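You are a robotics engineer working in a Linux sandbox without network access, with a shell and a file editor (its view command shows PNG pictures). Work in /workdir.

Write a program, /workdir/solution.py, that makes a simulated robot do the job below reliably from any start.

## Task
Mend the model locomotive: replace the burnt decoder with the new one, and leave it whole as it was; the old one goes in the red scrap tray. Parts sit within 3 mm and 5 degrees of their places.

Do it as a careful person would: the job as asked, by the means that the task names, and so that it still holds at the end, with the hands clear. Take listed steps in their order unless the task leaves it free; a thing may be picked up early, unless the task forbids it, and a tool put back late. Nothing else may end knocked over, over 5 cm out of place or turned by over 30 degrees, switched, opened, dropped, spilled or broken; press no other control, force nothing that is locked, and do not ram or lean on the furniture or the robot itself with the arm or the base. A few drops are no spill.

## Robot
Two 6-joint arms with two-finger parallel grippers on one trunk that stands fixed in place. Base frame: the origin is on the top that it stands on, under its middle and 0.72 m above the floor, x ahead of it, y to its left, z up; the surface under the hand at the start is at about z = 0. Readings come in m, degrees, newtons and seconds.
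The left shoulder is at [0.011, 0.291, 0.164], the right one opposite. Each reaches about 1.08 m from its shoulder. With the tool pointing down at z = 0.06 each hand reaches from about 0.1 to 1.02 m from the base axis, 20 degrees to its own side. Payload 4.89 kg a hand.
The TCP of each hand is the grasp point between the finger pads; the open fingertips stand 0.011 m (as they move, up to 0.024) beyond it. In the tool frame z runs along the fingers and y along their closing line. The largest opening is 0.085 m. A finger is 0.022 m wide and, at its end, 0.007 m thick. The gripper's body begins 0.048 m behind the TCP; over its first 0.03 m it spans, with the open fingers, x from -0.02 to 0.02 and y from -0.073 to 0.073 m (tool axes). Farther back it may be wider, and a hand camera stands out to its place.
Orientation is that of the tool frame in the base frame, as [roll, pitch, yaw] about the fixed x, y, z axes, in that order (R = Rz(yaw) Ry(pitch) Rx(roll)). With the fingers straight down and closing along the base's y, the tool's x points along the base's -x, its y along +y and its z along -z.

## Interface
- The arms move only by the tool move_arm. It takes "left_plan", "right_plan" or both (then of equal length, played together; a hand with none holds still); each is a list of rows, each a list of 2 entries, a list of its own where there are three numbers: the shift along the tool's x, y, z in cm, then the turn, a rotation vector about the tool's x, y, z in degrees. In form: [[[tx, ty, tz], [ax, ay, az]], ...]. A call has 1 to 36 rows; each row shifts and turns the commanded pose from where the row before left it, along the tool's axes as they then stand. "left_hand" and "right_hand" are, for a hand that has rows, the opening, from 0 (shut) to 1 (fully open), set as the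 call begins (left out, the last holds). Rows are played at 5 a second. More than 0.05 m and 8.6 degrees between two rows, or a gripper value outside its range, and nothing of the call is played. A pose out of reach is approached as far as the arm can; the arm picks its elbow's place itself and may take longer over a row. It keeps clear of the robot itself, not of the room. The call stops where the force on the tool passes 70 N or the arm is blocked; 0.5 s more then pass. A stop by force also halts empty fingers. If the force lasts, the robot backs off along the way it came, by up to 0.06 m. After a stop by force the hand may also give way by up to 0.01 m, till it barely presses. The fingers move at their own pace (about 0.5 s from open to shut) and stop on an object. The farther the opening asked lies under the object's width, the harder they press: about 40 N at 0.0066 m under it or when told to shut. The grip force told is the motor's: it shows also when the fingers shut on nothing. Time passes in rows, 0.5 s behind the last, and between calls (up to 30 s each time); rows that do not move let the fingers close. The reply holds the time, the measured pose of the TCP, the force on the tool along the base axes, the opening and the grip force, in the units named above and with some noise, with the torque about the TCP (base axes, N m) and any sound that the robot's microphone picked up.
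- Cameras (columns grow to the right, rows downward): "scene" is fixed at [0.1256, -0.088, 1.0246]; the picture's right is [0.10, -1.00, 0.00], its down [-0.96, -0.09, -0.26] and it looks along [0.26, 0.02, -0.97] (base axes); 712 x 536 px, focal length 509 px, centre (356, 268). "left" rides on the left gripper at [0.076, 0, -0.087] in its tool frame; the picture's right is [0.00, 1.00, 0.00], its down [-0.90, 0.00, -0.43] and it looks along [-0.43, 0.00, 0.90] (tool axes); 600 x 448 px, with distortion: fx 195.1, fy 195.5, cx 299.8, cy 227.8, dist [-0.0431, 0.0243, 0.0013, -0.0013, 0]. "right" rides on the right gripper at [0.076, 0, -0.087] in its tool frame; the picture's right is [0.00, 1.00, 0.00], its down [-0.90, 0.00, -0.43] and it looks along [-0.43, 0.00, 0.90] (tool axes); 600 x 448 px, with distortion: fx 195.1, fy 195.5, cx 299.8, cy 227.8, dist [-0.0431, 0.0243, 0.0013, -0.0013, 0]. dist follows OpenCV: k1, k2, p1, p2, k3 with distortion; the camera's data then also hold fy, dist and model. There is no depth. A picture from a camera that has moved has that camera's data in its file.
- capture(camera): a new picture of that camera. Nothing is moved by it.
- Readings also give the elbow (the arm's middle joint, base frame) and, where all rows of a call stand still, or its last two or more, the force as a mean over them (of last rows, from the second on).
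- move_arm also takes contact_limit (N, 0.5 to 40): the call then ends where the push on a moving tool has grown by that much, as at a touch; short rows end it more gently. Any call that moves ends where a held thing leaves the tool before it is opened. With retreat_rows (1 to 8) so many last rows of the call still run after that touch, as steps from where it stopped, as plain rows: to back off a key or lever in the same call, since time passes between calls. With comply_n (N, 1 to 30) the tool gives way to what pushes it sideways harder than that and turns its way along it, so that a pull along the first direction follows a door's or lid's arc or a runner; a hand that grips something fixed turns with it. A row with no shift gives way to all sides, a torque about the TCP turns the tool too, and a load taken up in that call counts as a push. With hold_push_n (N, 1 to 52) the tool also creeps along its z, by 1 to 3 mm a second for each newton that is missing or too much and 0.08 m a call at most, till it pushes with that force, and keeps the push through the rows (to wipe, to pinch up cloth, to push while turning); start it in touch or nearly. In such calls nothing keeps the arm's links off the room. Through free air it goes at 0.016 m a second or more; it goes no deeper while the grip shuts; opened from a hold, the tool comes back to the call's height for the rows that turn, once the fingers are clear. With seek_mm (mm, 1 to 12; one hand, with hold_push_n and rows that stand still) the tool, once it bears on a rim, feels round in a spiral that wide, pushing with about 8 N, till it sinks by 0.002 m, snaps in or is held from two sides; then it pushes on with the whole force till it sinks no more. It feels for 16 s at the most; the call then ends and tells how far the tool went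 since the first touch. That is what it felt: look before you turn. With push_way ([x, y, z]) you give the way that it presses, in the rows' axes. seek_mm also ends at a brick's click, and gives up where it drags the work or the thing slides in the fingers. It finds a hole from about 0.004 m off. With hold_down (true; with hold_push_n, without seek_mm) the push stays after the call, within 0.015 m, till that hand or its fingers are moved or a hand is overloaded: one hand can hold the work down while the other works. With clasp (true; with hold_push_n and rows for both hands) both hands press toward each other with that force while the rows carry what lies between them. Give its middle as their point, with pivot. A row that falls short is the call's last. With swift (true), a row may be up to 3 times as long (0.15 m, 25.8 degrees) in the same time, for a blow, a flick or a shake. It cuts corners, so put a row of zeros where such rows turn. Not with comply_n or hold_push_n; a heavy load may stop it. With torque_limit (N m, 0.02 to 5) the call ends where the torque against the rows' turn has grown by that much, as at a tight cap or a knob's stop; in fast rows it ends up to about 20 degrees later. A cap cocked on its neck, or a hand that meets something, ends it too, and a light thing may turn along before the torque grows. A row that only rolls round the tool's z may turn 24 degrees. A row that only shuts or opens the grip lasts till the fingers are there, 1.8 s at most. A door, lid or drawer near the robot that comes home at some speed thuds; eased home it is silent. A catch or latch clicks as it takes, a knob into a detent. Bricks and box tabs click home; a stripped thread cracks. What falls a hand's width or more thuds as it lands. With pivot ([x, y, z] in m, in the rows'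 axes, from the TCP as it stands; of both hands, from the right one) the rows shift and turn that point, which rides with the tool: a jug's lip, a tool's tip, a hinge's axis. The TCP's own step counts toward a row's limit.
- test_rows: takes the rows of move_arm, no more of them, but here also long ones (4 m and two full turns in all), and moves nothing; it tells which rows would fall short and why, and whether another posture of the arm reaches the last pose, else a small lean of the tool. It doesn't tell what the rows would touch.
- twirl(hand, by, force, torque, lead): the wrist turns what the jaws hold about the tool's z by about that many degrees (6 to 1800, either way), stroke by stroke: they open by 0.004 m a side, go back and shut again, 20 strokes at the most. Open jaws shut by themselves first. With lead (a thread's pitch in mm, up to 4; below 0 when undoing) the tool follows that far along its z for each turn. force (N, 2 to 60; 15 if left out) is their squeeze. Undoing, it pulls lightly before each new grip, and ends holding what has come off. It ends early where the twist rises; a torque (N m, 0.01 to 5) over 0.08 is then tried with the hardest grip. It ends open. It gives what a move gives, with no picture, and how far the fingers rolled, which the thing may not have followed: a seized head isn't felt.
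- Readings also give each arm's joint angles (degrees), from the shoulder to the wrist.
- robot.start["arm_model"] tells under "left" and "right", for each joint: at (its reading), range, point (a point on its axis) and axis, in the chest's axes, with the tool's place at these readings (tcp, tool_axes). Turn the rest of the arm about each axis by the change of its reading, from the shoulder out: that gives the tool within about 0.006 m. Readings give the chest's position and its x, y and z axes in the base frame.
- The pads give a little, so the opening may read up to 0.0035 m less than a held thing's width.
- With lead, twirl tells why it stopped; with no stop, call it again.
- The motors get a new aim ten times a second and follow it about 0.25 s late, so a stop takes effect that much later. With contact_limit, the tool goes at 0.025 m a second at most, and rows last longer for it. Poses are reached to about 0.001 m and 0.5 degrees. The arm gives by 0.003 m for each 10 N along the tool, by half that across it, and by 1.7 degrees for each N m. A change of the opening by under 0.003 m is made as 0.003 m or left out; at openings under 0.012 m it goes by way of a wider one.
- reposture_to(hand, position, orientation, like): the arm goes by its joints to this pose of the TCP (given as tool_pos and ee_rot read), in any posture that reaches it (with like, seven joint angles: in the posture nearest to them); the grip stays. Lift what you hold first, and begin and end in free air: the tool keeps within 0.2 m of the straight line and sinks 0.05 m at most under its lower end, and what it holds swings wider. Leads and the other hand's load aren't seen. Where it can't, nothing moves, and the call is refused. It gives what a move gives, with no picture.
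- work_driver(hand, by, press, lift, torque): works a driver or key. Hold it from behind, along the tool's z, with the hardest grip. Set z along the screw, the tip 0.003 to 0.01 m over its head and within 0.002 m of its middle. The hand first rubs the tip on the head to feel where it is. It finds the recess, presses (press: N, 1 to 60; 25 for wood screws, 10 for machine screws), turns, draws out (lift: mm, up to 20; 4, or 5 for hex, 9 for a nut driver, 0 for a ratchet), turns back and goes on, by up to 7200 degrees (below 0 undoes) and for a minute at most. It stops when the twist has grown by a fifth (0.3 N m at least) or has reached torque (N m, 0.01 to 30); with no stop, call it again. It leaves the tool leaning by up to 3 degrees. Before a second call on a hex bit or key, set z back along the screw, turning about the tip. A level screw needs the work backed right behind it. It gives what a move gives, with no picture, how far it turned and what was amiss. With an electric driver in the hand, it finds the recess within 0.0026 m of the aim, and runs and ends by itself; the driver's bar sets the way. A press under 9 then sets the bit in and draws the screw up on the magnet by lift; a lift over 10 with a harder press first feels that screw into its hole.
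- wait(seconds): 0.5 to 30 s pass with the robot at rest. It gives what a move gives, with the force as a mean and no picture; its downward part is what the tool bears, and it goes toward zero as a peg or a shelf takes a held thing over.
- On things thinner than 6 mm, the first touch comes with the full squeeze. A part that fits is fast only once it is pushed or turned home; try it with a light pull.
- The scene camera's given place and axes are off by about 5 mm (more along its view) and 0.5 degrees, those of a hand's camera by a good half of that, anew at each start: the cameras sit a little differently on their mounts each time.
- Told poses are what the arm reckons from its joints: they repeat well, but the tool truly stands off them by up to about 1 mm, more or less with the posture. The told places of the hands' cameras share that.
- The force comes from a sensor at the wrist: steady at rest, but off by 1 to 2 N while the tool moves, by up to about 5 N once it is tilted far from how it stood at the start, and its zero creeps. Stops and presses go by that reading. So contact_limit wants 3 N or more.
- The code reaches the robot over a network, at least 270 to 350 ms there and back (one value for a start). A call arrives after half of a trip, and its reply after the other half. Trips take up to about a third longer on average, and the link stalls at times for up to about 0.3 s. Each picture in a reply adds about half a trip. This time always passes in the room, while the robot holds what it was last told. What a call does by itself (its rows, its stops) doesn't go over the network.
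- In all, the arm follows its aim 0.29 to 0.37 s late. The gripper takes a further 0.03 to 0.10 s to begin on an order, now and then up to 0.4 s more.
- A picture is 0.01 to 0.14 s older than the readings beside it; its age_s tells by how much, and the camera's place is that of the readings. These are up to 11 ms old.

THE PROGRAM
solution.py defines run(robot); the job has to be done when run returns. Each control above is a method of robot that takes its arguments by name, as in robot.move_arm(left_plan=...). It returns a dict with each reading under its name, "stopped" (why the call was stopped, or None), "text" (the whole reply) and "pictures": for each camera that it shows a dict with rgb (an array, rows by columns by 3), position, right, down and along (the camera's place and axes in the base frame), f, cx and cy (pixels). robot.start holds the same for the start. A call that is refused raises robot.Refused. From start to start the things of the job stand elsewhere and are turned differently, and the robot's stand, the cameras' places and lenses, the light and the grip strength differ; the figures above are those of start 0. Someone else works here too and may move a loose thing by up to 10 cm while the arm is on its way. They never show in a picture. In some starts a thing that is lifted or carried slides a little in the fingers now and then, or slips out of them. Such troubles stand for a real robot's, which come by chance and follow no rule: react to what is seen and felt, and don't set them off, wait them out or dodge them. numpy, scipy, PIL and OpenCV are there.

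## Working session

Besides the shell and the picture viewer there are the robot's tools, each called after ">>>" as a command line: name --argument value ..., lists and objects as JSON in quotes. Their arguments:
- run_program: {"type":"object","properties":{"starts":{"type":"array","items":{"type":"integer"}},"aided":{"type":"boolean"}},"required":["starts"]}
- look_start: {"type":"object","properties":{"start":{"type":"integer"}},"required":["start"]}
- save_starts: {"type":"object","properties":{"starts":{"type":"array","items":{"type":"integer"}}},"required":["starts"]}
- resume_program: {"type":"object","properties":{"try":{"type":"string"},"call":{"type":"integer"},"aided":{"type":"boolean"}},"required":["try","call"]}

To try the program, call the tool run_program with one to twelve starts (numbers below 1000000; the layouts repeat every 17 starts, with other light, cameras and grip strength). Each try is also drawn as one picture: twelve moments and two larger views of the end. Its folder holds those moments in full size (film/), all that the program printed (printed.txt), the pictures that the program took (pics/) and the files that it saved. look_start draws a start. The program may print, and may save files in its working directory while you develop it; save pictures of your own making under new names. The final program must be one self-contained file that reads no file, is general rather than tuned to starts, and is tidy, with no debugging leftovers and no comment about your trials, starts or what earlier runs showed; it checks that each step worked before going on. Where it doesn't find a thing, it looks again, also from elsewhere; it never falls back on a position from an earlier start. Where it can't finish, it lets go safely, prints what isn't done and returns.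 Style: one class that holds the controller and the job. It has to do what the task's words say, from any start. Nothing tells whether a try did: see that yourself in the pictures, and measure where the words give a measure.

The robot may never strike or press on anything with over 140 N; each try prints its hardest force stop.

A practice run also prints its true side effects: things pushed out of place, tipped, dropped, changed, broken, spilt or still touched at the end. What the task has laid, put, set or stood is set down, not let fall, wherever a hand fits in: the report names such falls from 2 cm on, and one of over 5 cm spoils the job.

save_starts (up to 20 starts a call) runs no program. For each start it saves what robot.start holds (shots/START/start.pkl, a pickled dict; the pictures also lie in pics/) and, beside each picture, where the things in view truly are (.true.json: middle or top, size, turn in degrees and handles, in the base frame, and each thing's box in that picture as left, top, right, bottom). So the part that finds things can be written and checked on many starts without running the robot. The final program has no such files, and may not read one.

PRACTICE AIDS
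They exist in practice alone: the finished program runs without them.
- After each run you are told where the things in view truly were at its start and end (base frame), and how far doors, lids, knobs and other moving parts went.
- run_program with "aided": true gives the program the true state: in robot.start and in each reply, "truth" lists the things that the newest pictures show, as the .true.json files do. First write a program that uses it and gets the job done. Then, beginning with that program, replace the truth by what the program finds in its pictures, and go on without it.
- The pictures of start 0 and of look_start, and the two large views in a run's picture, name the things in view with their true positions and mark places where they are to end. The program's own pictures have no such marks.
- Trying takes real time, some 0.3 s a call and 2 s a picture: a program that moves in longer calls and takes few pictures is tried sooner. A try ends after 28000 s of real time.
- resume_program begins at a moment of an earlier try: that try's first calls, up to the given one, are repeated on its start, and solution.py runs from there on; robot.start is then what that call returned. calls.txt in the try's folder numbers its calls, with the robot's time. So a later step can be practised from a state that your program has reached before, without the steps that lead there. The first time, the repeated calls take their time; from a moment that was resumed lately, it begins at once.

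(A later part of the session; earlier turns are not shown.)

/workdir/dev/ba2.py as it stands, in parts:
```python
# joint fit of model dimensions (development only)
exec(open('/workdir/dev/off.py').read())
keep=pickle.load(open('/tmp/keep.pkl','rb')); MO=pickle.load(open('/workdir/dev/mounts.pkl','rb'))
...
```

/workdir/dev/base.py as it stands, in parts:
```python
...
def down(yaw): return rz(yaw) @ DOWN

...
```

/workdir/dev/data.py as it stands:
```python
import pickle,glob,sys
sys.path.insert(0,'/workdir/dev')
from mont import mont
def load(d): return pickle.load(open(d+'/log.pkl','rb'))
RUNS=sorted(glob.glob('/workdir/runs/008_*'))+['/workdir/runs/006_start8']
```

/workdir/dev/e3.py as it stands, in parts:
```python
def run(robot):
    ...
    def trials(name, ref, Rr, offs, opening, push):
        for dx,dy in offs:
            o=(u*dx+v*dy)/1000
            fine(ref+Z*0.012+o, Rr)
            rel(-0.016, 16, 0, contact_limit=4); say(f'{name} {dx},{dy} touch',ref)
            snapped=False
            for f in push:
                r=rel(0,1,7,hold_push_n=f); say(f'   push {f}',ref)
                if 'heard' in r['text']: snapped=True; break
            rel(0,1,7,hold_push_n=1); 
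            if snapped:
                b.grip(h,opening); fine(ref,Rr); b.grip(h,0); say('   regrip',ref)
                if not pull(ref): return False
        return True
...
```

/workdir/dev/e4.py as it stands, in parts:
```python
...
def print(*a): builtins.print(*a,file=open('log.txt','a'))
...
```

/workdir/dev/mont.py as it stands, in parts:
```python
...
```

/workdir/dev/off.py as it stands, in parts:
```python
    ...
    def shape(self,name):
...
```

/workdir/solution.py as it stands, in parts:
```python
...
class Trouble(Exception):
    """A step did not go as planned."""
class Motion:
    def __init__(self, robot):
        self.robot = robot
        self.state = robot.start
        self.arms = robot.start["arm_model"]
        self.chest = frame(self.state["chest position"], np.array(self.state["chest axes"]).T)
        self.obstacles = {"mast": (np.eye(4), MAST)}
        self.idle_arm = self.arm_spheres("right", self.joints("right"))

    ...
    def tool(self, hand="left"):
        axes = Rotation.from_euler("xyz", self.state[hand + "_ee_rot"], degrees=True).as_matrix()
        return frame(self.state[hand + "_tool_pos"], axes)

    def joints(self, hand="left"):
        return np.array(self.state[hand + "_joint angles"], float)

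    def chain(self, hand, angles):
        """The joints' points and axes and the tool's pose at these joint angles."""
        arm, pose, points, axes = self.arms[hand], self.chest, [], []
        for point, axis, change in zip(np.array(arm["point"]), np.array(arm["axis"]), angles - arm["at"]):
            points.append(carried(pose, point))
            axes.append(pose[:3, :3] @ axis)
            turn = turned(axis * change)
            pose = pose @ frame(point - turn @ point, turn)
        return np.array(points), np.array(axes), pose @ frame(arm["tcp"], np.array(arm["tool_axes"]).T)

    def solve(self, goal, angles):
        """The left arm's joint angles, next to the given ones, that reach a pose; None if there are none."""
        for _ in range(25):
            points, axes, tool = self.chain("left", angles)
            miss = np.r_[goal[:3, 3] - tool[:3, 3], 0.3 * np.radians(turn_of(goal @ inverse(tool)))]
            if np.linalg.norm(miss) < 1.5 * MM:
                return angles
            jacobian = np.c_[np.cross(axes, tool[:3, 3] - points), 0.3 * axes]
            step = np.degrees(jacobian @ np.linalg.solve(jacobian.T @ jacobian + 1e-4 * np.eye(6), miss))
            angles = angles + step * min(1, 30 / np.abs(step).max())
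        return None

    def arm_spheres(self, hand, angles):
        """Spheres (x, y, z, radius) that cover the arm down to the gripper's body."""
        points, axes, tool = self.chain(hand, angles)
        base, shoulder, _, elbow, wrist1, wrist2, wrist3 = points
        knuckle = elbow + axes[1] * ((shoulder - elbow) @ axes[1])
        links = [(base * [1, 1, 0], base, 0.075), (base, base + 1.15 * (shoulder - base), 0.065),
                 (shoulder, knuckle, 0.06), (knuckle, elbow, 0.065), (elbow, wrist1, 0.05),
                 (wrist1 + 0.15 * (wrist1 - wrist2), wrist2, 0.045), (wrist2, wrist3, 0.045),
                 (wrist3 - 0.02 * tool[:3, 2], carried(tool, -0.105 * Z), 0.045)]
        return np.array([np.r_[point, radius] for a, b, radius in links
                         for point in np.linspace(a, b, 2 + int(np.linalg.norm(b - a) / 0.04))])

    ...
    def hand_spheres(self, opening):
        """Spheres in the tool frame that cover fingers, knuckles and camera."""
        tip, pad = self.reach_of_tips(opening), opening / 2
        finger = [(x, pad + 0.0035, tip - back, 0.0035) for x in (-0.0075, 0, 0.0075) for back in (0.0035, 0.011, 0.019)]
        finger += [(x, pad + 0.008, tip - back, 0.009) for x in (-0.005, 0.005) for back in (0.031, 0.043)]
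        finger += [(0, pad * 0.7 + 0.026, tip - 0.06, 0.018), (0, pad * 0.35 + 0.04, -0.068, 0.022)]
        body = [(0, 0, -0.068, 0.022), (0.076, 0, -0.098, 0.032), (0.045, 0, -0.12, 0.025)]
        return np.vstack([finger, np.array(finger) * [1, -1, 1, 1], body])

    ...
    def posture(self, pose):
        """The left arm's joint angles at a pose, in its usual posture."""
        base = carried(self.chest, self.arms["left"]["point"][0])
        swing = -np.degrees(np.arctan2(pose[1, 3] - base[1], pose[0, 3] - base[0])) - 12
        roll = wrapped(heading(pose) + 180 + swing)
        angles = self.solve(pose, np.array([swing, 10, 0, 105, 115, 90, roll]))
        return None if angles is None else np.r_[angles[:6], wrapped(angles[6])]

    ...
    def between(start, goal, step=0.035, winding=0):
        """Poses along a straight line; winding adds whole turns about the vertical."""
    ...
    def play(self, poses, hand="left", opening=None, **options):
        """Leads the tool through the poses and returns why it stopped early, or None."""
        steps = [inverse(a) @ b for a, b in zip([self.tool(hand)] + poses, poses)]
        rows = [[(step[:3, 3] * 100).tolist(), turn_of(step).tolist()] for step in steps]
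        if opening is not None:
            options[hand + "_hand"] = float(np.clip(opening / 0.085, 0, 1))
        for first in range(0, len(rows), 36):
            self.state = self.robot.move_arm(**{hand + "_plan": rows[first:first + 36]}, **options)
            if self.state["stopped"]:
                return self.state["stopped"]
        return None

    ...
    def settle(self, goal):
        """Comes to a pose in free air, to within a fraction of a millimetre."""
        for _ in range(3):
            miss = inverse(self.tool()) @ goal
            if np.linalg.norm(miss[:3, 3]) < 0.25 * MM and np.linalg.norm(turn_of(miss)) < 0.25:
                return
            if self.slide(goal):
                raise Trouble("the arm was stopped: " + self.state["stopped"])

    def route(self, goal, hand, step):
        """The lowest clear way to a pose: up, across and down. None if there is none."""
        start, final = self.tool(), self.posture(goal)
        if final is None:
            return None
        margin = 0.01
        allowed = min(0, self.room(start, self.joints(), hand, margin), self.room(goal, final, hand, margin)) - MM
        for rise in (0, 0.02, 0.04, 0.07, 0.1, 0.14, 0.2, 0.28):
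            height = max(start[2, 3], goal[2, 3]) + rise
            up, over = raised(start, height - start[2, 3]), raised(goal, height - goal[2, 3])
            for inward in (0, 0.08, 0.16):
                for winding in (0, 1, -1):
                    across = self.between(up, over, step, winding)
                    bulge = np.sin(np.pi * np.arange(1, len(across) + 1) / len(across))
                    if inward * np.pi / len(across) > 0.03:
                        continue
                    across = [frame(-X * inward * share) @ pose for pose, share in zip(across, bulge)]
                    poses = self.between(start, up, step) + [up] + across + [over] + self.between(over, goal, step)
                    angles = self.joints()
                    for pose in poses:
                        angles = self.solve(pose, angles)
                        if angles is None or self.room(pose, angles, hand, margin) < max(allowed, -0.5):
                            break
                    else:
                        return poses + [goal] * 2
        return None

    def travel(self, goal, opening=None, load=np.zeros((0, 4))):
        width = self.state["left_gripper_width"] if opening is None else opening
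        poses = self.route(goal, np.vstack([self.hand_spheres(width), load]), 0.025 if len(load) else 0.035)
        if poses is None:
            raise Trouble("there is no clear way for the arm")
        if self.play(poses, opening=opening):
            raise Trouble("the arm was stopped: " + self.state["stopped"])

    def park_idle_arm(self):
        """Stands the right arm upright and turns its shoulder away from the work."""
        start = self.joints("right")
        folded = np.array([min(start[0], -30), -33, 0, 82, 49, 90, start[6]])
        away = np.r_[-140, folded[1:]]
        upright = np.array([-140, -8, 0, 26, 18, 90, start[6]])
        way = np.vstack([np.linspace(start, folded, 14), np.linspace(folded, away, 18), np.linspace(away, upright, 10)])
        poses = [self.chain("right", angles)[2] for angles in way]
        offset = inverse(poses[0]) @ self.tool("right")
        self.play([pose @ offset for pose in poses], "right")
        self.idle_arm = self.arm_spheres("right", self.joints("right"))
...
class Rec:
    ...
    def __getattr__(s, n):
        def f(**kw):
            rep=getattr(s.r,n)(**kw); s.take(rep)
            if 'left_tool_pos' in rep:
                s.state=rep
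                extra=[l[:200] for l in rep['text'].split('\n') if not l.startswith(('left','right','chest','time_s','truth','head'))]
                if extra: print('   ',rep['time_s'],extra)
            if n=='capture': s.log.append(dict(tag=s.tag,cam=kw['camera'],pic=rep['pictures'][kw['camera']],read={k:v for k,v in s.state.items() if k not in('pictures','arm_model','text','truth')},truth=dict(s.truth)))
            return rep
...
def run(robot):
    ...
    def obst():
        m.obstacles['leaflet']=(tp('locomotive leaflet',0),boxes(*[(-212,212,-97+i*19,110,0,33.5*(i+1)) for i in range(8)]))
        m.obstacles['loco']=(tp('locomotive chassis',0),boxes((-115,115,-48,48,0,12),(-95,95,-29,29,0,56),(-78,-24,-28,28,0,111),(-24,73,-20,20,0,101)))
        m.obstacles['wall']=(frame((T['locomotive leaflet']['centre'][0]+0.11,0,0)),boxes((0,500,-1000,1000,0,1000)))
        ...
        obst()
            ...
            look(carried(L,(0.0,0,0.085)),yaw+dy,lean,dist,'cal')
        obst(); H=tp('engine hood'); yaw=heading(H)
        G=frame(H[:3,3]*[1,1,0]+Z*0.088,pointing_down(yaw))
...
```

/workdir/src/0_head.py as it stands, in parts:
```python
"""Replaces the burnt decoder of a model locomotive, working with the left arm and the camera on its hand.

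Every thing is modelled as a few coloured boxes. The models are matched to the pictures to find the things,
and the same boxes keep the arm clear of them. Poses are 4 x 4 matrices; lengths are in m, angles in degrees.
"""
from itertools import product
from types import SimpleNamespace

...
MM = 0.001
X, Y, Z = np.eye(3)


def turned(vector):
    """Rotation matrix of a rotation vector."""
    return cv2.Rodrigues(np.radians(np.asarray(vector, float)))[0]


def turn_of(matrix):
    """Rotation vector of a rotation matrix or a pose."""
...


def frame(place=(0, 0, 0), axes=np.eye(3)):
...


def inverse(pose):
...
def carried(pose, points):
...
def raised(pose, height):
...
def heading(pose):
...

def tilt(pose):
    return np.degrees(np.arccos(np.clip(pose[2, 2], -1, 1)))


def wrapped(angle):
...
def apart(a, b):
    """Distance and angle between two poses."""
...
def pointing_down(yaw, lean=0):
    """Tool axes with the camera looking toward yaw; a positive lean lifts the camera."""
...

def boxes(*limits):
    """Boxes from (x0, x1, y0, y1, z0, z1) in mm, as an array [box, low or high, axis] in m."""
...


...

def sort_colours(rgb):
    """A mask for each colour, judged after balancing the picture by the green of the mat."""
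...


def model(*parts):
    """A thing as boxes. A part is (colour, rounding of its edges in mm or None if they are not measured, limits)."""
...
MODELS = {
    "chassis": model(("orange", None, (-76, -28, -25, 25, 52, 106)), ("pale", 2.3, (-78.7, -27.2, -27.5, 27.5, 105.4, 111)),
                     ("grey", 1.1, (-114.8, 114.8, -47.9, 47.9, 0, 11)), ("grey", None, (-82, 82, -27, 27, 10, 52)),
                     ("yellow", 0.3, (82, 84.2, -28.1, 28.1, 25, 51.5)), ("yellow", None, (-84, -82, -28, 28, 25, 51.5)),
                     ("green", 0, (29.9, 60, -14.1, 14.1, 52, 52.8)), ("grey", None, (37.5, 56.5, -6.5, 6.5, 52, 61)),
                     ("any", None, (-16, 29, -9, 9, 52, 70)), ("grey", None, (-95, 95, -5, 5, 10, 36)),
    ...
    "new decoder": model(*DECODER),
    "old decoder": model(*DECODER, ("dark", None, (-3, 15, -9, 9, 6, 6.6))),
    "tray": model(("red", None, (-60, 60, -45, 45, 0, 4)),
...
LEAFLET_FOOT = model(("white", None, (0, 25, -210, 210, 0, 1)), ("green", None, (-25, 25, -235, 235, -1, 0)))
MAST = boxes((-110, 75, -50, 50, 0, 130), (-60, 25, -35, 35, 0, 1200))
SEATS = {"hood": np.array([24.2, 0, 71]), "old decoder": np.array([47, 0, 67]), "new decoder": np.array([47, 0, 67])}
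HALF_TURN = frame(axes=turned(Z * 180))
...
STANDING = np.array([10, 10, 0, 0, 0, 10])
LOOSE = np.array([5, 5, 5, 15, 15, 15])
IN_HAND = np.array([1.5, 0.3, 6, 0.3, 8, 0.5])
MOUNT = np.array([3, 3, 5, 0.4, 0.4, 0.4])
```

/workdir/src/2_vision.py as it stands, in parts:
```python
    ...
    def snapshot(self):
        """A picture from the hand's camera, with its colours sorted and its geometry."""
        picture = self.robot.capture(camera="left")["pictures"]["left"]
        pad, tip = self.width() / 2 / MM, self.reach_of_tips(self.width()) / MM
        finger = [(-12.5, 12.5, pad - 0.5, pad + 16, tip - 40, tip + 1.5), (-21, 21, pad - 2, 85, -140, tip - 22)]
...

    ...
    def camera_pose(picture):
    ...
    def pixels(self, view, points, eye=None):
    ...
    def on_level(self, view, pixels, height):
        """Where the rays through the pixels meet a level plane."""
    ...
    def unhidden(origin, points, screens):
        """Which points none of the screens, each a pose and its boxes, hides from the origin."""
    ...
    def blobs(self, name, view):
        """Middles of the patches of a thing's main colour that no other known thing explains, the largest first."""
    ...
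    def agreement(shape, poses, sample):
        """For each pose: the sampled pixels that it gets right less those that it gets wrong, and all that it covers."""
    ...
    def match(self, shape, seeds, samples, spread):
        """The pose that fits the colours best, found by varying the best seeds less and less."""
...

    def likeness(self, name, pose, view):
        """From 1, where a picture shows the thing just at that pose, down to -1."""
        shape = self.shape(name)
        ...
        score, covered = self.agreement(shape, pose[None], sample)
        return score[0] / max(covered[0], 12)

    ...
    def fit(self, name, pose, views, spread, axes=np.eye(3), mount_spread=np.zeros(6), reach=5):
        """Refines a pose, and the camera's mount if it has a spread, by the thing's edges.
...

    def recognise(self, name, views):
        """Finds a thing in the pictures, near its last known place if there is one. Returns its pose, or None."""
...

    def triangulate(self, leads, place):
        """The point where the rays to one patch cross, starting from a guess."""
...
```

View /tmp/a.png

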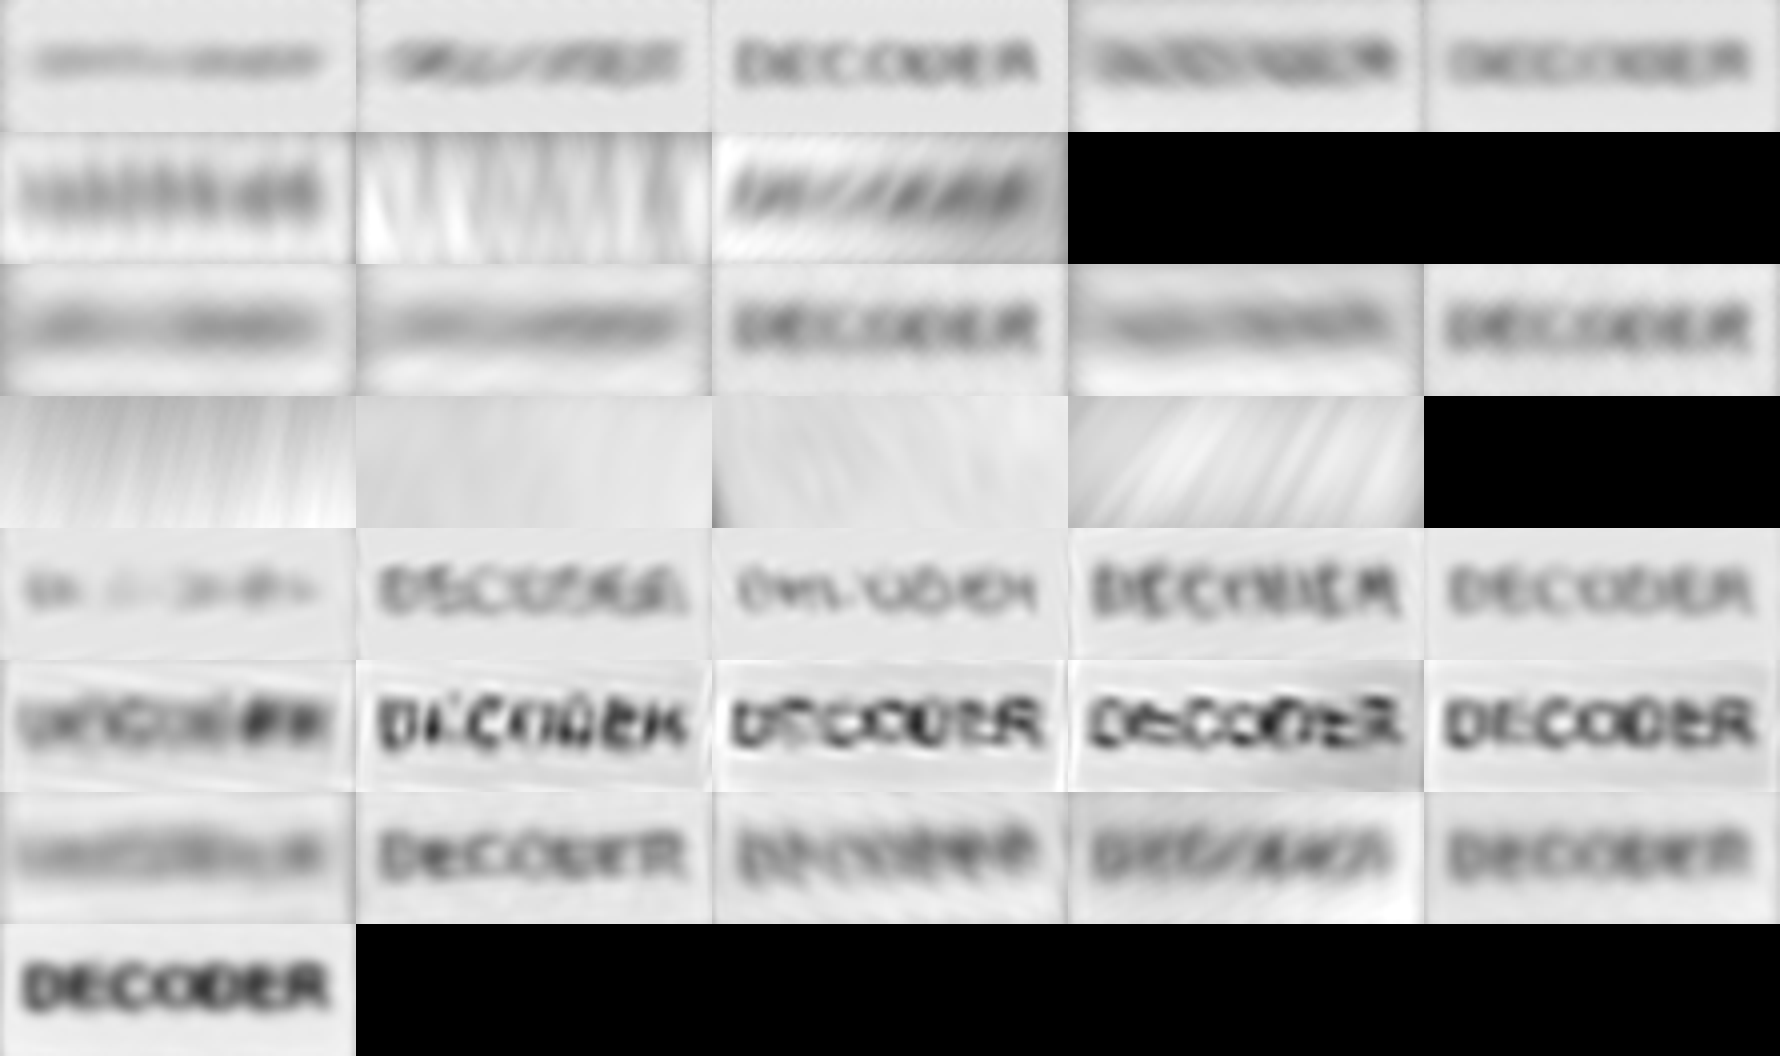

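```bash
cat > /tmp/t5.py <<'E'
exec(open('/workdir/dev/off.py').read())
acc=pickle.load(open('/tmp/acc.pkl','rb'))
def anti(T):
    T=T-T[::-1,::-1]; T=T-cv2.GaussianBlur(T,(0,0),14); return T/np.linalg.norm(T)
def sc(T): return [float(((1-a)*anti(T)).sum()/np.linalg.norm((1-a)[8:-8,6:-6]-(1-a)[8:-8,6:-6].mean())) for k,a in acc]
print('loo',np.round([sc(1-np.mean([b for m,b in acc if m!=k],0))[n] for n,(k,a) in enumerate(acc)],2),[k for k,a in acc])
m=1-np.mean([b for k,b in acc],0)
print((m[8:25:2,4:86:2]*25).round().astype(int).clip(0,9).__repr__() if 0 else '\n'.join(''.join(str(int(np.clip(x*22,0,9))) for x in row) for row in m[8:25]))
from scipy.optimize import minimize
def draw(p,font):
    im=np.zeros((33*8,89*8),np.float32)
    t=np.zeros((200,900),np.uint8); cv2.putText(t,'DECODER',(20,150),font,5,255,int(p[4])); ys,xs=np.nonzero(t); t=t[ys.min():ys.max()+1,xs.min():xs.max()+1]
    A=np.array([[p[2]*8/t.shape[1],0,(44.5+p[0]-p[2]/2)*8],[0,p[3]*8/t.shape[0],(16.5+p[1]-p[3]/2)*8]])
    return cv2.GaussianBlur(cv2.resize(cv2.warpAffine(np.float32(t/255),A,(89*8,33*8)),(89,33),interpolation=cv2.INTER_AREA),(0,0),1.3)
for font in (0,2):
  for th in (14,22):
    f=lambda p:-np.corrcoef(draw(np.r_[p,th],font).ravel(),m.ravel())[0,1]
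    o=minimize(f,[0.1,0.1,76,12],method='Nelder-Mead',options=dict(initial_simplex=np.array([0,0,76,12])+np.vstack([np.zeros(4),np.eye(4)])))
    print(font,th,o.x.round(2),round(o.fun,3),np.round(sc(draw(np.r_[o.x,th],font)),2))
E
python3 /tmp/t5.py
```

```text
loo [0.28 0.43 0.28 0.33 0.32 0.36 0.5  0.32 0.43 0.26 0.42 0.41 0.33] [0, 0, 0, 3, 5, 5, 5, 6, 6, 6, 7, 7, 7]
10000011111110000011111111100111111110000111111000111221111001111111111111222211100000001
10000122333322111222332222111223333221111222222111223333322112233322111223344433210000001
10000234455443332344444332222344454432222334433333445554443333445443322344566654321000001
10001245666555544566665443334455555443344455555555566665555445667655433456777766432100001
10001356766666666678776544445666554444456655556667788765566666788876544567777776542100001
10001357766667777788876655556666543344567655455778998865567777899887655678887777542100001
10001357765567777889876655566765432234677654345689999765567778899987655678888887642100001
10001357765556778899876555567765322234678754335789999755567778999876555678998887642100001
10001356665556777889876544567765322234677654335789999755567778898765444678888887642100001
10001356765556777788765544556775433334677654345789998765667777888764434577777777642100001
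10001356766566666677765544456776544445566665455677888766666667777765444566655566543100000
10001346776655555566665544455666655444455555555566777766666555677766555565544445543100001
10001245666554433345555443334555555433333444444444566665554444556665544444332333432100001
10000123455433222233333332222334444322122233333322344444433222344444433332211122221100001
10000012233221111112222211111122222211111111221111122222221111122332222211110011111000001
10000000111110000001111110000001111100000001110000001111100000011111111100000000000000001
10000000000000000000000000000000000000000000000000000000000000000000000000000000000000001
0 14 [-5.000e-02 -6.400e-01  7.434e+01  9.530e+00] -0.949 [0.24 0.36 0.26 0.28 0.27 0.32 0.42 0.41 0.41 0.25 0.37 0.32 0.29]
0 22 [-0.1  -0.78 75.23 10.04] -0.962 [0.25 0.36 0.28 0.27 0.28 0.32 0.43 0.38 0.43 0.25 0.37 0.34 0.3 ]
2 14 [-0.55 -0.77 74.23 10.05] -0.946 [0.22 0.36 0.24 0.28 0.28 0.3  0.42 0.41 0.41 0.24 0.37 0.33 0.28]
2 22 [-0.5  -0.72 75.16 10.66] -0.963 [0.23 0.37 0.26 0.28 0.29 0.31 0.43 0.41 0.43 0.25 0.38 0.34 0.3 ]
```

```bash
cd /workdir; python3 - <<'E'
import json,glob
for k in range(17):
    T={}
    for f in glob.glob(f'shots/{k}/**/*.true.json',recursive=True):
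        d=json.load(open(f)); d=d['things'] if isinstance(d,dict) else d
        for x in d: T[x['name']]=x
    print(k,[(n[-7:],T[n]['centre'][:2],T[n]['yaw']) for n in ('locomotive leaflet','red scrap tray','new decoder') if n in T])
E
python3 - <<'E'
import sys; sys.path.insert(0,'/workdir/dev')
from data import *
for e in load(RUNS[0]):
    if e['tag'] in('hoodhover','oldhover','hoodheld','oldheld'): print(e['tag'],e['read']['left_gripper_width'],e['read']['left_ft_force'],e['read'].get('left_mean force'))
E
```

```text
0 [('leaflet', [0.625, 0.025], -88.0), ('ap tray', [0.44, -0.233], -101.0), ('decoder', [0.282, -0.28], 72.0)]
1 [('leaflet', [0.559, -0.114], -90.0), ('ap tray', [0.4, -0.258], -91.0), ('decoder', [0.313, -0.236], -165.0)]
2 [('leaflet', [0.468, -0.124], -88.0), ('ap tray', [0.279, -0.248], 4.0)]
3 [('leaflet', [0.576, 0.059], -96.0), ('ap tray', [0.491, -0.247], -99.0), ('decoder', [0.32, -0.261], 80.0)]
4 [('leaflet', [0.618, -0.025], -90.0), ('ap tray', [0.434, -0.247], -87.0), ('decoder', [0.273, -0.214], 107.0)]
5 [('leaflet', [0.364, -0.127], -87.0), ('ap tray', [0.186, -0.288], -91.0), ('decoder', [0.114, -0.274], 64.0)]
6 [('leaflet', [0.561, -0.082], -89.0), ('ap tray', [0.384, -0.2], -74.0), ('decoder', [0.259, -0.283], -69.0)]
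7 [('leaflet', [0.555, -0.104], -91.0), ('ap tray', [0.385, -0.342], -99.0), ('decoder', [0.23, -0.254], -72.0)]
8 [('leaflet', [0.554, 0.066], -107.0), ('ap tray', [0.485, -0.272], -116.0), ('decoder', [0.361, -0.189], 115.0)]
9 [('leaflet', [0.563, 0.064], -104.0), ('ap tray', [0.457, -0.283], -94.0), ('decoder', [0.294, -0.197], -144.0)]
10 [('leaflet', [0.572, -0.102], -92.0), ('ap tray', [0.382, -0.256], -178.0), ('decoder', [0.257, -0.339], -24.0)]
11 [('leaflet', [0.566, -0.008], -94.0), ('ap tray', [0.394, -0.334], -82.0), ('decoder', [0.276, -0.291], -176.0)]
12 [('leaflet', [0.467, -0.163], -92.0), ('ap tray', [0.267, -0.303], -95.0), ('decoder', [0.139, -0.246], -104.0)]
13 [('leaflet', [0.566, -0.075], -90.0), ('ap tray', [0.4, -0.317], -89.0), ('decoder', [0.285, -0.259], -47.0)]
14 [('leaflet', [0.62, -0.034], -89.0), ('ap tray', [0.429, -0.17], -72.0), ('decoder', [0.271, -0.231], 161.0)]
15 [('leaflet', [0.569, -0.143], -90.0), ('ap tray', [0.402, -0.314], -84.0), ('decoder', [0.312, -0.253], -160.0)]
16 [('leaflet', [0.568, -0.053], -90.0), ('ap tray', [0.387, -0.332], -94.0), ('decoder', [0.31, -0.236], -141.0)]
hoodhover 0.0604 [-0.1, 0.2, -0.3] [-0.05, 0.33, -0.41]
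hoodheld 0.0399 [-0.1, 0.2, -0.9] [-0.15, 0.24, -0.71]
hoodheld 0.0399 [0.1, -0.5, -0.1] [0.25, 0.42, -0.45]
hoodheld 0.0399 [0.1, 0.4, -0.5] [0.47, 0.21, -0.66]
oldhover 0.0338 [0.1, -0.1, -0.5] [0.38, -0.06, -0.46]
oldheld 0.0179 [0.3, 0.0, -1.1] [0.22, -0.04, -1.12]
oldheld 0.0179 [0.0, -0.7, -0.5] [0.02, -0.46, -0.57]
```

```bash
cd /workdir; cat > src/1_motion.py <<'E'
    def __init__(self, robot):
        self.robot, self.state, self.arms = robot, robot.start, robot.start["arm_model"]
        self.chest = frame(self.state["chest position"], np.array(self.state["chest axes"]).T)
        self.camera = (inverse(self.tool()) @ self.camera_pose(self.state["pictures"]["left"]))[:3, 3]
        self.mount = np.eye(4)                     # how the camera truly sits, against its told place
        self.fixtures = {"mast": (np.eye(4), MAST)}
        self.idle_arm = self.arm_spheres("right", self.joints("right"))
        self.poses = {}                            # things at rest
        self.fitted = ["old decoder", "hood"]      # parts on the chassis
        self.held, self.in_hand, self.held_width = None, None, 0
        self.latched = False                       # whether the last sound of a catch was its snap

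    # What is where

    def shape(self, name):
        """A thing's model; that of the chassis includes the parts on it."""
        if name != "chassis":
            return MODELS[name]
        return model(*MODELS[name].parts, *[(colour, rounding, np.add(limits, np.repeat(SEATS[part], 2)))
                                            for part in self.fitted for colour, rounding, limits in MODELS[part].parts])

    def solids(self, ignore=()):
        things = [(pose, self.shape(name).boxes) for name, pose in self.poses.items() if name not in ignore]
        return things + list(self.fixtures.values())

    def seat(self, name):
        return self.poses["chassis"] @ frame(SEATS[name] * MM)

    def pose_of(self, name):
        return self.seat(name) if name in self.fitted else self.poses[name]

    # Kinematics and clearance

    def tool(self, hand="left"):
        axes = Rotation.from_euler("xyz", self.state[hand + "_ee_rot"], degrees=True).as_matrix()
        return frame(self.state[hand + "_tool_pos"], axes)

    def joints(self, hand="left"):
        return np.array(self.state[hand + "_joint angles"], float)

    def width(self):
        return self.state["left_gripper_width"]

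    def chain(self, hand, angles):
        """The joints' points and axes and the tool's pose at these joint angles."""
        arm, pose, points, axes = self.arms[hand], self.chest, [], []
        for point, axis, change in zip(np.array(arm["point"]), np.array(arm["axis"]), angles - arm["at"]):
            points.append(carried(pose, point))
            axes.append(pose[:3, :3] @ axis)
            turn = turned(axis * change)
            pose = pose @ frame(point - turn @ point, turn)
        return np.array(points), np.array(axes), pose @ frame(arm["tcp"], np.array(arm["tool_axes"]).T)

    def solve(self, goal, angles):
        """The left arm's joint angles, next to the given ones, that reach a pose; None if there are none."""
        for _ in range(25):
            points, axes, tool = self.chain("left", angles)
            miss = np.r_[goal[:3, 3] - tool[:3, 3], 0.3 * np.radians(turn_of(goal @ inverse(tool)))]
            if np.linalg.norm(miss) < 1.5 * MM:
                return angles
            jacobian = np.c_[np.cross(axes, tool[:3, 3] - points), 0.3 * axes]
            step = np.degrees(jacobian @ np.linalg.solve(jacobian.T @ jacobian + 1e-4 * np.eye(6), miss))
            angles = angles + step * min(1, 30 / np.abs(step).max())
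        return None

    def posture(self, pose):
        """The left arm's joint angles at a pose, in its usual posture."""
        base = carried(self.chest, self.arms["left"]["point"][0])
        swing = -np.degrees(np.arctan2(pose[1, 3] - base[1], pose[0, 3] - base[0])) - 12
        angles = self.solve(pose, np.array([swing, 10, 0, 105, 115, 90, wrapped(facing(pose) + swing)]))
        return None if angles is None else np.r_[angles[:6], wrapped(angles[6])]

    def arm_spheres(self, hand, angles):
        """Spheres (x, y, z, radius) that cover the arm down to the gripper's body."""
        points, axes, tool = self.chain(hand, angles)
        base, shoulder, _, elbow, wrist1, wrist2, wrist3 = points
        knuckle = elbow + axes[1] * ((shoulder - elbow) @ axes[1])
        links = [(base * [1, 1, 0], base, 0.075), (base, base + 1.15 * (shoulder - base), 0.065),
                 (shoulder, knuckle, 0.06), (knuckle, elbow, 0.065), (elbow, wrist1, 0.05),
                 (wrist1 + 0.15 * (wrist1 - wrist2), wrist2, 0.045), (wrist2, wrist3, 0.045),
                 (wrist3 - 0.02 * tool[:3, 2], carried(tool, -0.105 * Z), 0.045)]
        return np.vstack([np.linspace([*a, radius], [*b, radius], 2 + int(np.linalg.norm(b - a) / 0.04))
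                          for a, b, radius in links[2 if hand == "left" else 0:]])

    def hand_spheres(self, opening):
        """Spheres in the tool frame that cover fingers, knuckles and camera."""
        tip, pad = reach_of_tips(opening), opening / 2
        finger = [(x, pad + 0.0035, tip - back, 0.0035) for x in (-0.0075, 0, 0.0075) for back in (0.0035, 0.011, 0.019)]
        finger += [(x, pad + 0.009, tip - back, 0.009) for x in (-0.005, 0.005) for back in (0.031, 0.043)]
        finger += [(0, pad * 0.7 + 0.026, tip - 0.06, 0.018), (0, pad * 0.35 + 0.04, -0.068, 0.022)]
        body = [(0, 0, -0.068, 0.022), (*self.camera - 0.012 * Z, 0.032), (0.045, 0, -0.12, 0.025)]
        return np.vstack([finger, np.array(finger) * [1, -1, 1, 1], body])

    def hand_and_load(self, opening):
        spheres = self.hand_spheres(opening)
        return np.vstack([spheres, moved(self.in_hand, filled(MODELS[self.held]))]) if self.held else spheres

    def gap(self, spheres, solids):
        """The least distance of the spheres from the right arm and the solids."""
        centres = spheres[:, :3]
        gaps = [np.linalg.norm(centres[:, None] - self.idle_arm[:, :3], axis=2) - self.idle_arm[:, 3]]
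        for pose, parts in solids:
            local = carried(inverse(pose), centres)[:, None]
            out = np.maximum(parts[:, 0] - local, local - parts[:, 1])
            gaps.append(np.linalg.norm(np.maximum(out, 0), axis=2) + np.minimum(out.max(2), 0))
        return (np.hstack(gaps).min(1) - spheres[:, 3]).min()

    def hand_room(self, pose, hand, solids):
        spheres = moved(pose, hand)
        return min(self.gap(spheres, solids), (spheres[:, 2] - spheres[:, 3]).min() + MM)

    def arm_room(self, angles, solids):
        """The room around the left arm beyond a margin; far below 0 where its joints may not stand so."""
        if angles is None or angles[1] < -33 or not 20 < angles[5] < 160:
            return -1.0
        low, high = np.array(self.arms["left"]["range"]).T
        if np.any(((angles < low + 4) | (angles > high - 4)) & (high > low)):
            return -1.0
        spheres = self.arm_spheres("left", angles)
        return min(self.gap(spheres, solids), (spheres[:, 2] - spheres[:, 3]).min()) - 0.012

    def fits(self, pose, hand, margin, solids):
        return self.hand_room(pose, hand, solids) > margin and self.arm_room(self.posture(pose), solids) > 0

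    # Motion

    def play(self, poses, hand="left", opening=None, **options):
        """Leads the tool through the poses and returns why it stopped early, or None."""
        steps = [inverse(a) @ b for a, b in zip([self.tool(hand)] + poses, poses)]
        rows = [[(step[:3, 3] * 100).tolist(), turn_of(step).tolist()] for step in steps]
        if opening is not None:
            options[hand + "_hand"] = float(np.clip(opening / WIDE_OPEN, 0, 1))
        for first in range(0, len(rows), 36):
            self.state = self.robot.move_arm(**{hand + "_plan": rows[first:first + 36]}, **options)
            for sound in re.findall(r"snap|pop", " ".join(re.findall(r"heard:.*", self.state["text"]))):
                self.latched = sound == "snap"
            if self.held and self.width() < self.held_width - 5 * MM:
                name, self.held = self.held, None
                self.poses[name] = resting(name, self.tool() @ self.in_hand)
                raise Trouble(f"the {name} slipped out of the fingers")
            if self.state["stopped"]:
                return self.state["stopped"]
        return None

    def go(self, poses, **options):
        if self.play(poses, **options):
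            raise Trouble(f"the arm was stopped ({self.state['stopped']})")

    def slide(self, goal, step=0.015, **options):
        self.go(between(self.tool(), goal, step) + [goal] * 2, **options)

    def settle(self, goal):
        """Comes to a pose in free air, to within a fraction of a millimetre."""
        for _ in range(3):
            distance, angle = apart(self.tool(), goal)
            if distance > 0.2 * MM or angle > 0.25:
                self.slide(goal, 0.005)

    def feel_down(self, goal, beyond):
        """Lowers the tool to a pose and beyond till it touches. Returns how far above the pose it stopped."""
        near = raised(goal, min(8 * MM, self.tool()[2, 3] - goal[2, 3]))
        self.play(between(self.tool(), near, 3 * MM) + between(near, raised(goal, -beyond), MM), contact_limit=4)
        return self.tool()[2, 3] - goal[2, 3]

    def grip(self, opening):
        self.play([self.tool()] * 4, opening=opening)

    def route(self, goal, opening):
        """The lowest clear way to a pose: up, across and down. None if there is none."""
        start, hand, solids = self.tool(), self.hand_and_load(opening), self.solids()
        step = 0.025 if self.held else 0.035

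        def room(pose, angles):
            return min(self.arm_room(angles, solids), self.hand_room(pose, hand, solids) - 0.012)

        def is_clear(legs):
            angles = self.joints()
            for poses, least in legs:
                for pose in poses:
                    angles = self.solve(pose, angles)
                    if room(pose, angles) < max(least, -0.1):
                        return False
            return True

        at_start, at_goal = min(0, room(start, self.joints())) - MM, min(0, room(goal, self.posture(goal))) - MM
        if at_goal < -0.1:
            return None
        heights = np.arange(min(start[2, 3], goal[2, 3]), 0.46, 0.025)
        for least, height, inward, winding in product((0, min(at_start, at_goal)), heights, (0, 0.08, 0.16), (0, 1, -1)):
            up, over = (raised(end, max(0, height - end[2, 3])) for end in (start, goal))
            across = between(up, over, step, winding)
            if inward * np.pi / len(across) < 0.045 - step / 2:
                bulge = inward * np.sin(np.pi * np.arange(1, len(across) + 1) / len(across))
                across = [frame(-X * share) @ pose for pose, share in zip(across, bulge)]
                legs = [(between(start, up, step), at_start), (across, least), (between(over, goal, step), at_goal)]
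                if is_clear(legs):
                    return [pose for poses, _ in legs for pose in poses + poses[-1:]]
        return None

    def travel(self, goal, opening=None):
        poses = self.route(goal, opening or self.width())
        if poses is None:
            raise Trouble("there is no clear way for the arm")
        self.go(poses, opening=opening)

    def park_idle_arm(self):
        """Stands the right arm upright and turns its shoulder away from the work."""
        start = self.joints("right")
        folded = np.array([min(start[0], -30), -33, 0, 82, 49, 90, start[6]])
        away = np.r_[-140, folded[1:]]
        upright = np.array([-140, -8, 0, 26, 18, 90, start[6]])
        way = np.vstack([np.linspace(start, folded, 14), np.linspace(folded, away, 18), np.linspace(away, upright, 10)])
        poses = [self.chain("right", angles)[2] for angles in way]
        offset = inverse(poses[0]) @ self.tool("right")
        poses = [pose @ offset for pose in poses]
        if self.play(poses, "right"):
            reached = np.argmin(np.abs(way - self.joints("right")).max(1))
            self.play(between(self.tool("right"), poses[max(reached - 3, 0)], 0.03), "right")
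        self.idle_arm = self.arm_spheres("right", self.joints("right"))

E
python3 - <<'E'
h=open('/workdir/src/0_head.py').read()
h=h.replace('from itertools import product\n','import re\nfrom itertools import product\n')
h=h.replace("X, Y, Z = np.eye(3)\n","X, Y, Z = np.eye(3)\nWIDE_OPEN = 0.085\nHOVER = 0.035\nTrouble = RuntimeError\n")
h=h.replace('''def tilt(pose):''','''def facing(tool):
    """The yaw toward which a tool's camera looks."""
    return heading(tool @ frame(axes=turned(-Z * 90))) - 90


def tilt(pose):''')
h=h.replace('''def boxes(*limits):''','''def between(start, goal, step, winding=0):
    """Poses along a straight line, at most a step apart; winding adds whole turns about the vertical."""
    change = goal[:3, :3] @ start[:3, :3].T
    _, _, z, w = Rotation.from_matrix(change).as_quat()
    spin = wrapped(2 * np.degrees(np.arctan2(z, w))) + 360 * winding
    lean, shift = turn_of(turned(-Z * spin) @ change), goal[:3, 3] - start[:3, 3]
    count = 1 + int(max(np.linalg.norm(shift) / step, np.hypot(spin, np.linalg.norm(lean)) / 7.5))
    return [frame(start[:3, 3] + shift * t, turned(Z * spin * t) @ turned(lean * t) @ start[:3, :3])
            for t in np.arange(1, count + 1) / count]


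def reach_of_tips(opening):
    """How far the fingertips stand beyond the TCP; they advance as they shut."""
    return np.sqrt(0.057 ** 2 - (opening / 2 - 0.0055) ** 2) - 0.0324


def moved(pose, spheres):
    return np.c_[carried(pose, spheres[:, :3]), spheres[:, 3]]


def filled(shape):
    """Points all through a model, as spheres without a radius."""
    grids = [product(*[np.linspace(a, b, 2 + int((b - a) / 0.016)) for a, b in box.T], [0]) for box in shape.boxes]
    return np.array([point for grid in grids for point in grid])


def resting(name, pose, floor=0):
    """The pose, lowered or raised till the named thing touches a floor."""
    return raised(pose, floor - moved(pose, filled(MODELS[name]))[:, 2].min())


def boxes(*limits):''')
h=h.replace('''def sort_colours(rgb):''','''def lettering(word):
    """The ink of a decoder's label, 0.25 mm a pixel, less what looks the same when turned half round."""
    canvas = cv2.putText(np.zeros((200, 900), np.uint8), word, (20, 150), cv2.FONT_HERSHEY_SIMPLEX, 5, 255, 22)
    left, top, width, height = cv2.boundingRect(canvas)
    ink = cv2.resize(np.float32(canvas[top:top + height, left:left + width]), (75, 10), interpolation=cv2.INTER_AREA)
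    ink = cv2.GaussianBlur(np.pad(ink, ((11, 12), (7, 7))), (0, 0), 1.3)
    ink -= ink[::-1, ::-1].copy()
    ink -= cv2.GaussianBlur(ink, (0, 0), 14)
    return ink / np.linalg.norm(ink)


def sort_colours(rgb):''')
open('/workdir/src/0_head.py','w').write(h)

s=open('/workdir/src/2_vision.py').read()
s=s.replace('self.reach_of_tips','reach_of_tips')
a=s.index('    def recognise(self'); b=s.index('    def triangulate(self')
s=s[:a]+'''    # Recognising things

    def recognise(self, name, views):
        """Finds a thing in the pictures, as near to its last known place as it can. Returns whether it did."""
        shape, known, is_loose = self.shape(name), self.poses.get(name), name in SEATS
        leads = [(view, self.rays(view, spots)) for view in views if (spots := self.blobs(name, view))]
        height = 0.08 if name == "chassis" else 0.015
        places = [origin + ray * (height - origin[2]) / ray[2]
                  for view, rays in leads for ray in rays for origin in [self.eye(view)[:3, 3]]]
        if known is not None:
            places.sort(key=lambda place: np.linalg.norm(place[:2] - known[:2, 3]))
        places = [place for k, place in enumerate(places) if all(np.linalg.norm(place - other) > 0.02 for other in places[:k])]
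        if name == "chassis" and known is not None:
            places.insert(0, known[:3, 3] + Z * height)
        radius = 1.3 * np.linalg.norm(shape.boxes[..., :2], axis=2).max()
        for place in places[:4]:
            turns = [turned(Z * yaw) for yaw in range(0, 360, 10)]
            if is_loose:
                place, spread = self.triangulate(leads, place), np.r_[[130 * radius] * 3, LOOSE[3:]]
                seeds = [frame(place, axes) for axes in [*turns, *Rotation.random(600, 0).as_matrix()]]
            else:
                spread = STANDING
                seeds = [frame(place * [1, 1, 0], axes) @ frame(X * shift) for axes in turns for shift in (0, 0.2 * radius, 0.4 * radius)]
            samples = [self.samples(name, view, place, radius, 600 if is_loose else 1200) for view in views]
            pose = self.match(shape, seeds, samples, spread)
            if is_loose:
                rolled = [self.fit(name, pose @ frame(axes=turned(X * roll)), views, LOOSE)[0] for roll in (0, 90, 180, 270)]
                pose = max(rolled, key=lambda pose: sum(self.likeness(name, pose, view) for view in views))
            if min(self.likeness(name, pose, view) for view in views) > (0.4 if is_loose or name == "chassis" else 0.25):
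                if known is not None and name not in ("chassis", "old decoder") and pose[:3, 0] @ known[:3, 0] < 0:
                    pose = pose @ HALF_TURN
                self.poses[name] = pose
                return True
        return False

    def triangulate(self, leads, place):
        """The point where the rays to one patch cross, starting from a guess."""
        for _ in range(2):
            normal, right = 1e-3 * np.eye(3), 1e-3 * place
            for view, rays in leads:
                origin = self.eye(view)[:3, 3]
                across = min((np.eye(3) - np.outer(ray, ray) for ray in rays), key=lambda m: np.linalg.norm(m @ (place - origin)))
                if np.linalg.norm(across @ (place - origin)) < 0.07:
                    normal, right = normal + across, right + across @ origin
            place = np.linalg.solve(normal, right)
        return place

    def find_wall_and_leaflet(self, view):
        """The wall stands where the mat ends; the leaflet's foot is a white strip with mat before and beside it."""
        mat = cv2.morphologyEx(view.colours["green"].astype(np.uint8), cv2.MORPH_OPEN, np.ones((7, 7)))
        wall = np.percentile(self.on_level(view, np.argwhere(mat)[::7, ::-1], 0)[:, 0], 99.8)
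        self.fixtures["wall"] = frame(X * wall), boxes((0, 500, -1000, 1000, 0, 1000))
        sample = self.samples("leaflet", view, np.array([wall - 0.2, 0, 0]), 0.33, 12000)
        seeds = [frame((wall - back, y, 0), turned(Z * yaw))
                 for back, y, yaw in product(np.arange(0.18, 0.33, 0.02), np.arange(-0.3, 0.31, 0.05), (-20, -10, 0, 10, 20))]
        pose = self.match(LEAFLET_FOOT, seeds, [sample], np.array([10, 25, 0, 0, 0, 4]))
        score, covered = self.agreement(LEAFLET_FOOT, pose[None], sample)
        if score[0] > 0.4 * max(covered[0], 50):
            self.poses["leaflet"] = pose

    def read_label(self, views):
        """Turns the new decoder's pose so that its label reads along x. Returns how clear the reading was."""
        name, ink, verdict = "new decoder", lettering("DECODER"), 0
        grid = np.stack([*np.meshgrid(np.linspace(-11, 11, 89), np.linspace(4, -4, 33)), np.full((33, 89), 6)], -1) * MM
        for view in views:
            origin = carried(inverse(self.poses[name]), self.eye(view)[:3, 3])
            if origin[2] > 0.6 * np.linalg.norm(origin):
                pose, _ = self.fit(name, self.poses[name], [view], np.ones(6), reach=2)
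                spots = np.float32(self.pixels(view, carried(pose, grid)))
                label = cv2.remap(view.rgb.mean(2), spots, None, cv2.INTER_CUBIC)
                verdict -= np.sum(label * ink) / (label[8:-8, 6:-6].std() * 36 + 1)
        if verdict < 0:
            self.poses[name] = self.poses[name] @ HALF_TURN
        return abs(verdict)

    # Looking

    def glance(self, besides=None):
        """Takes a picture, and follows up the things in it that no longer stand where they were."""
        view = self.snapshot()
        for name in set(self.poses) - {"leaflet", besides}:
            if self.likeness(name, self.poses[name], view, 150) < -0.3:
                self.recognise(name, [view])
        return view

    def look_at(self, point, distance, name=None, earlier=()):
        """Takes a picture of a point from a clear place that is unlike those of the earlier pictures."""
        opening = self.width() if self.held else WIDE_OPEN
        hand, solids, yaw = self.hand_and_load(opening), self.solids(), facing(self.tool())
        aim = np.array([-0.05 if self.held == "hood" else -0.28, 0, 1])
        former = [(point - self.eye(view)[:3, 3]) / np.linalg.norm(point - self.eye(view)[:3, 3]) for view in earlier]

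        def cost(option):
            far, swing, lean = option
            likeness = [abs(wrapped(yaw + swing - facing(view.gripper[0][0]))) for view in earlier]
            return 4 * far + abs(swing) / 200 + lean / 40 - min([*likeness, 90]) / 50

        for far, swing, lean in sorted(product((1, 1.25, 1.6), range(-180, 180, 15), (-10, 5, 25)), key=cost):
            axes = pointing_down(yaw + swing, lean)
            sight = axes @ aim / np.linalg.norm(aim)
            eye = point - sight * distance * far
            pose = frame(eye - axes @ self.camera, axes)
            if (all(sight @ other < 0.96 for other in former) and self.fits(pose, hand, 0.02, solids)
                    and self.unhidden(eye, point[None], self.solids([name]))[0] and (poses := self.route(pose, opening))):
                self.go(poses, opening=None if self.held else opening)
                return self.glance(name)
        raise Trouble("there is no clear place to look from")

    def survey(self):
        """Looks over the whole mat from above."""
        for place, lean in (((0.29, -0.03, 0.36), -5), ((0.25, -0.18, 0.34), 5), ((0.27, 0.1, 0.36), -5)):
            self.travel(frame(place, pointing_down(0, lean)), WIDE_OPEN)
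            view = self.glance()
            if "leaflet" not in self.poses:
                self.find_wall_and_leaflet(view)
            wanted = [name for name in ("chassis", "tray", "holder") if name not in self.poses]
            if all([self.recognise(name, [view]) for name in wanted]) and "leaflet" in self.poses:
                return

    def search(self, name):
        """Looks for a thing, first at likely places and then all over the mat."""
        likely = [self.poses[other][:3, 3] for other in (name, "holder", "chassis", "tray") if other in self.poses]
        for x, y, _ in likely + list(product((0.2, 0.38, 0.56), (-0.4, -0.2, 0, 0.2), [0])):
            point = np.array([x, y, 0.015])
            level = max([0.015] + [0.115 for pose, _ in self.solids() if pose is self.poses.get("chassis")
                                   and np.linalg.norm(point - pose[:3, 3]) < 0.13])
            if self.gap(np.array([[x, y, 0.12, 0]]), self.solids()) > 0:
                if self.recognise(name, [self.look_at(point + Z * (level - 0.015), 0.22, name)]):
                    return
        raise Trouble(f"the {name} was not found")

    def examine(self, name, count):
        """Measures a thing from so many sides and returns the pictures. Follows it or searches if it has moved."""
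        views, distance = [], {"chassis": 0.18, "tray": 0.2, "hood": 0.16}.get(name, 0.125)
        for _ in range(count + 4):
            if name not in self.poses:
                self.search(name)
            middle = self.poses[name][:3, 3] + Z * {"chassis": 0.07, "tray": 0.02}.get(name, 0)
            views.append(self.look_at(middle, distance, name, views))
            if not self.recognise(name, views):
                views = views[-1:]
                if not self.recognise(name, views):
                    views = []
                    self.search(name)
            if len(views) == count:
                return views
        raise Trouble(f"the {name} could not be measured")

    def confirm(self, name, view):
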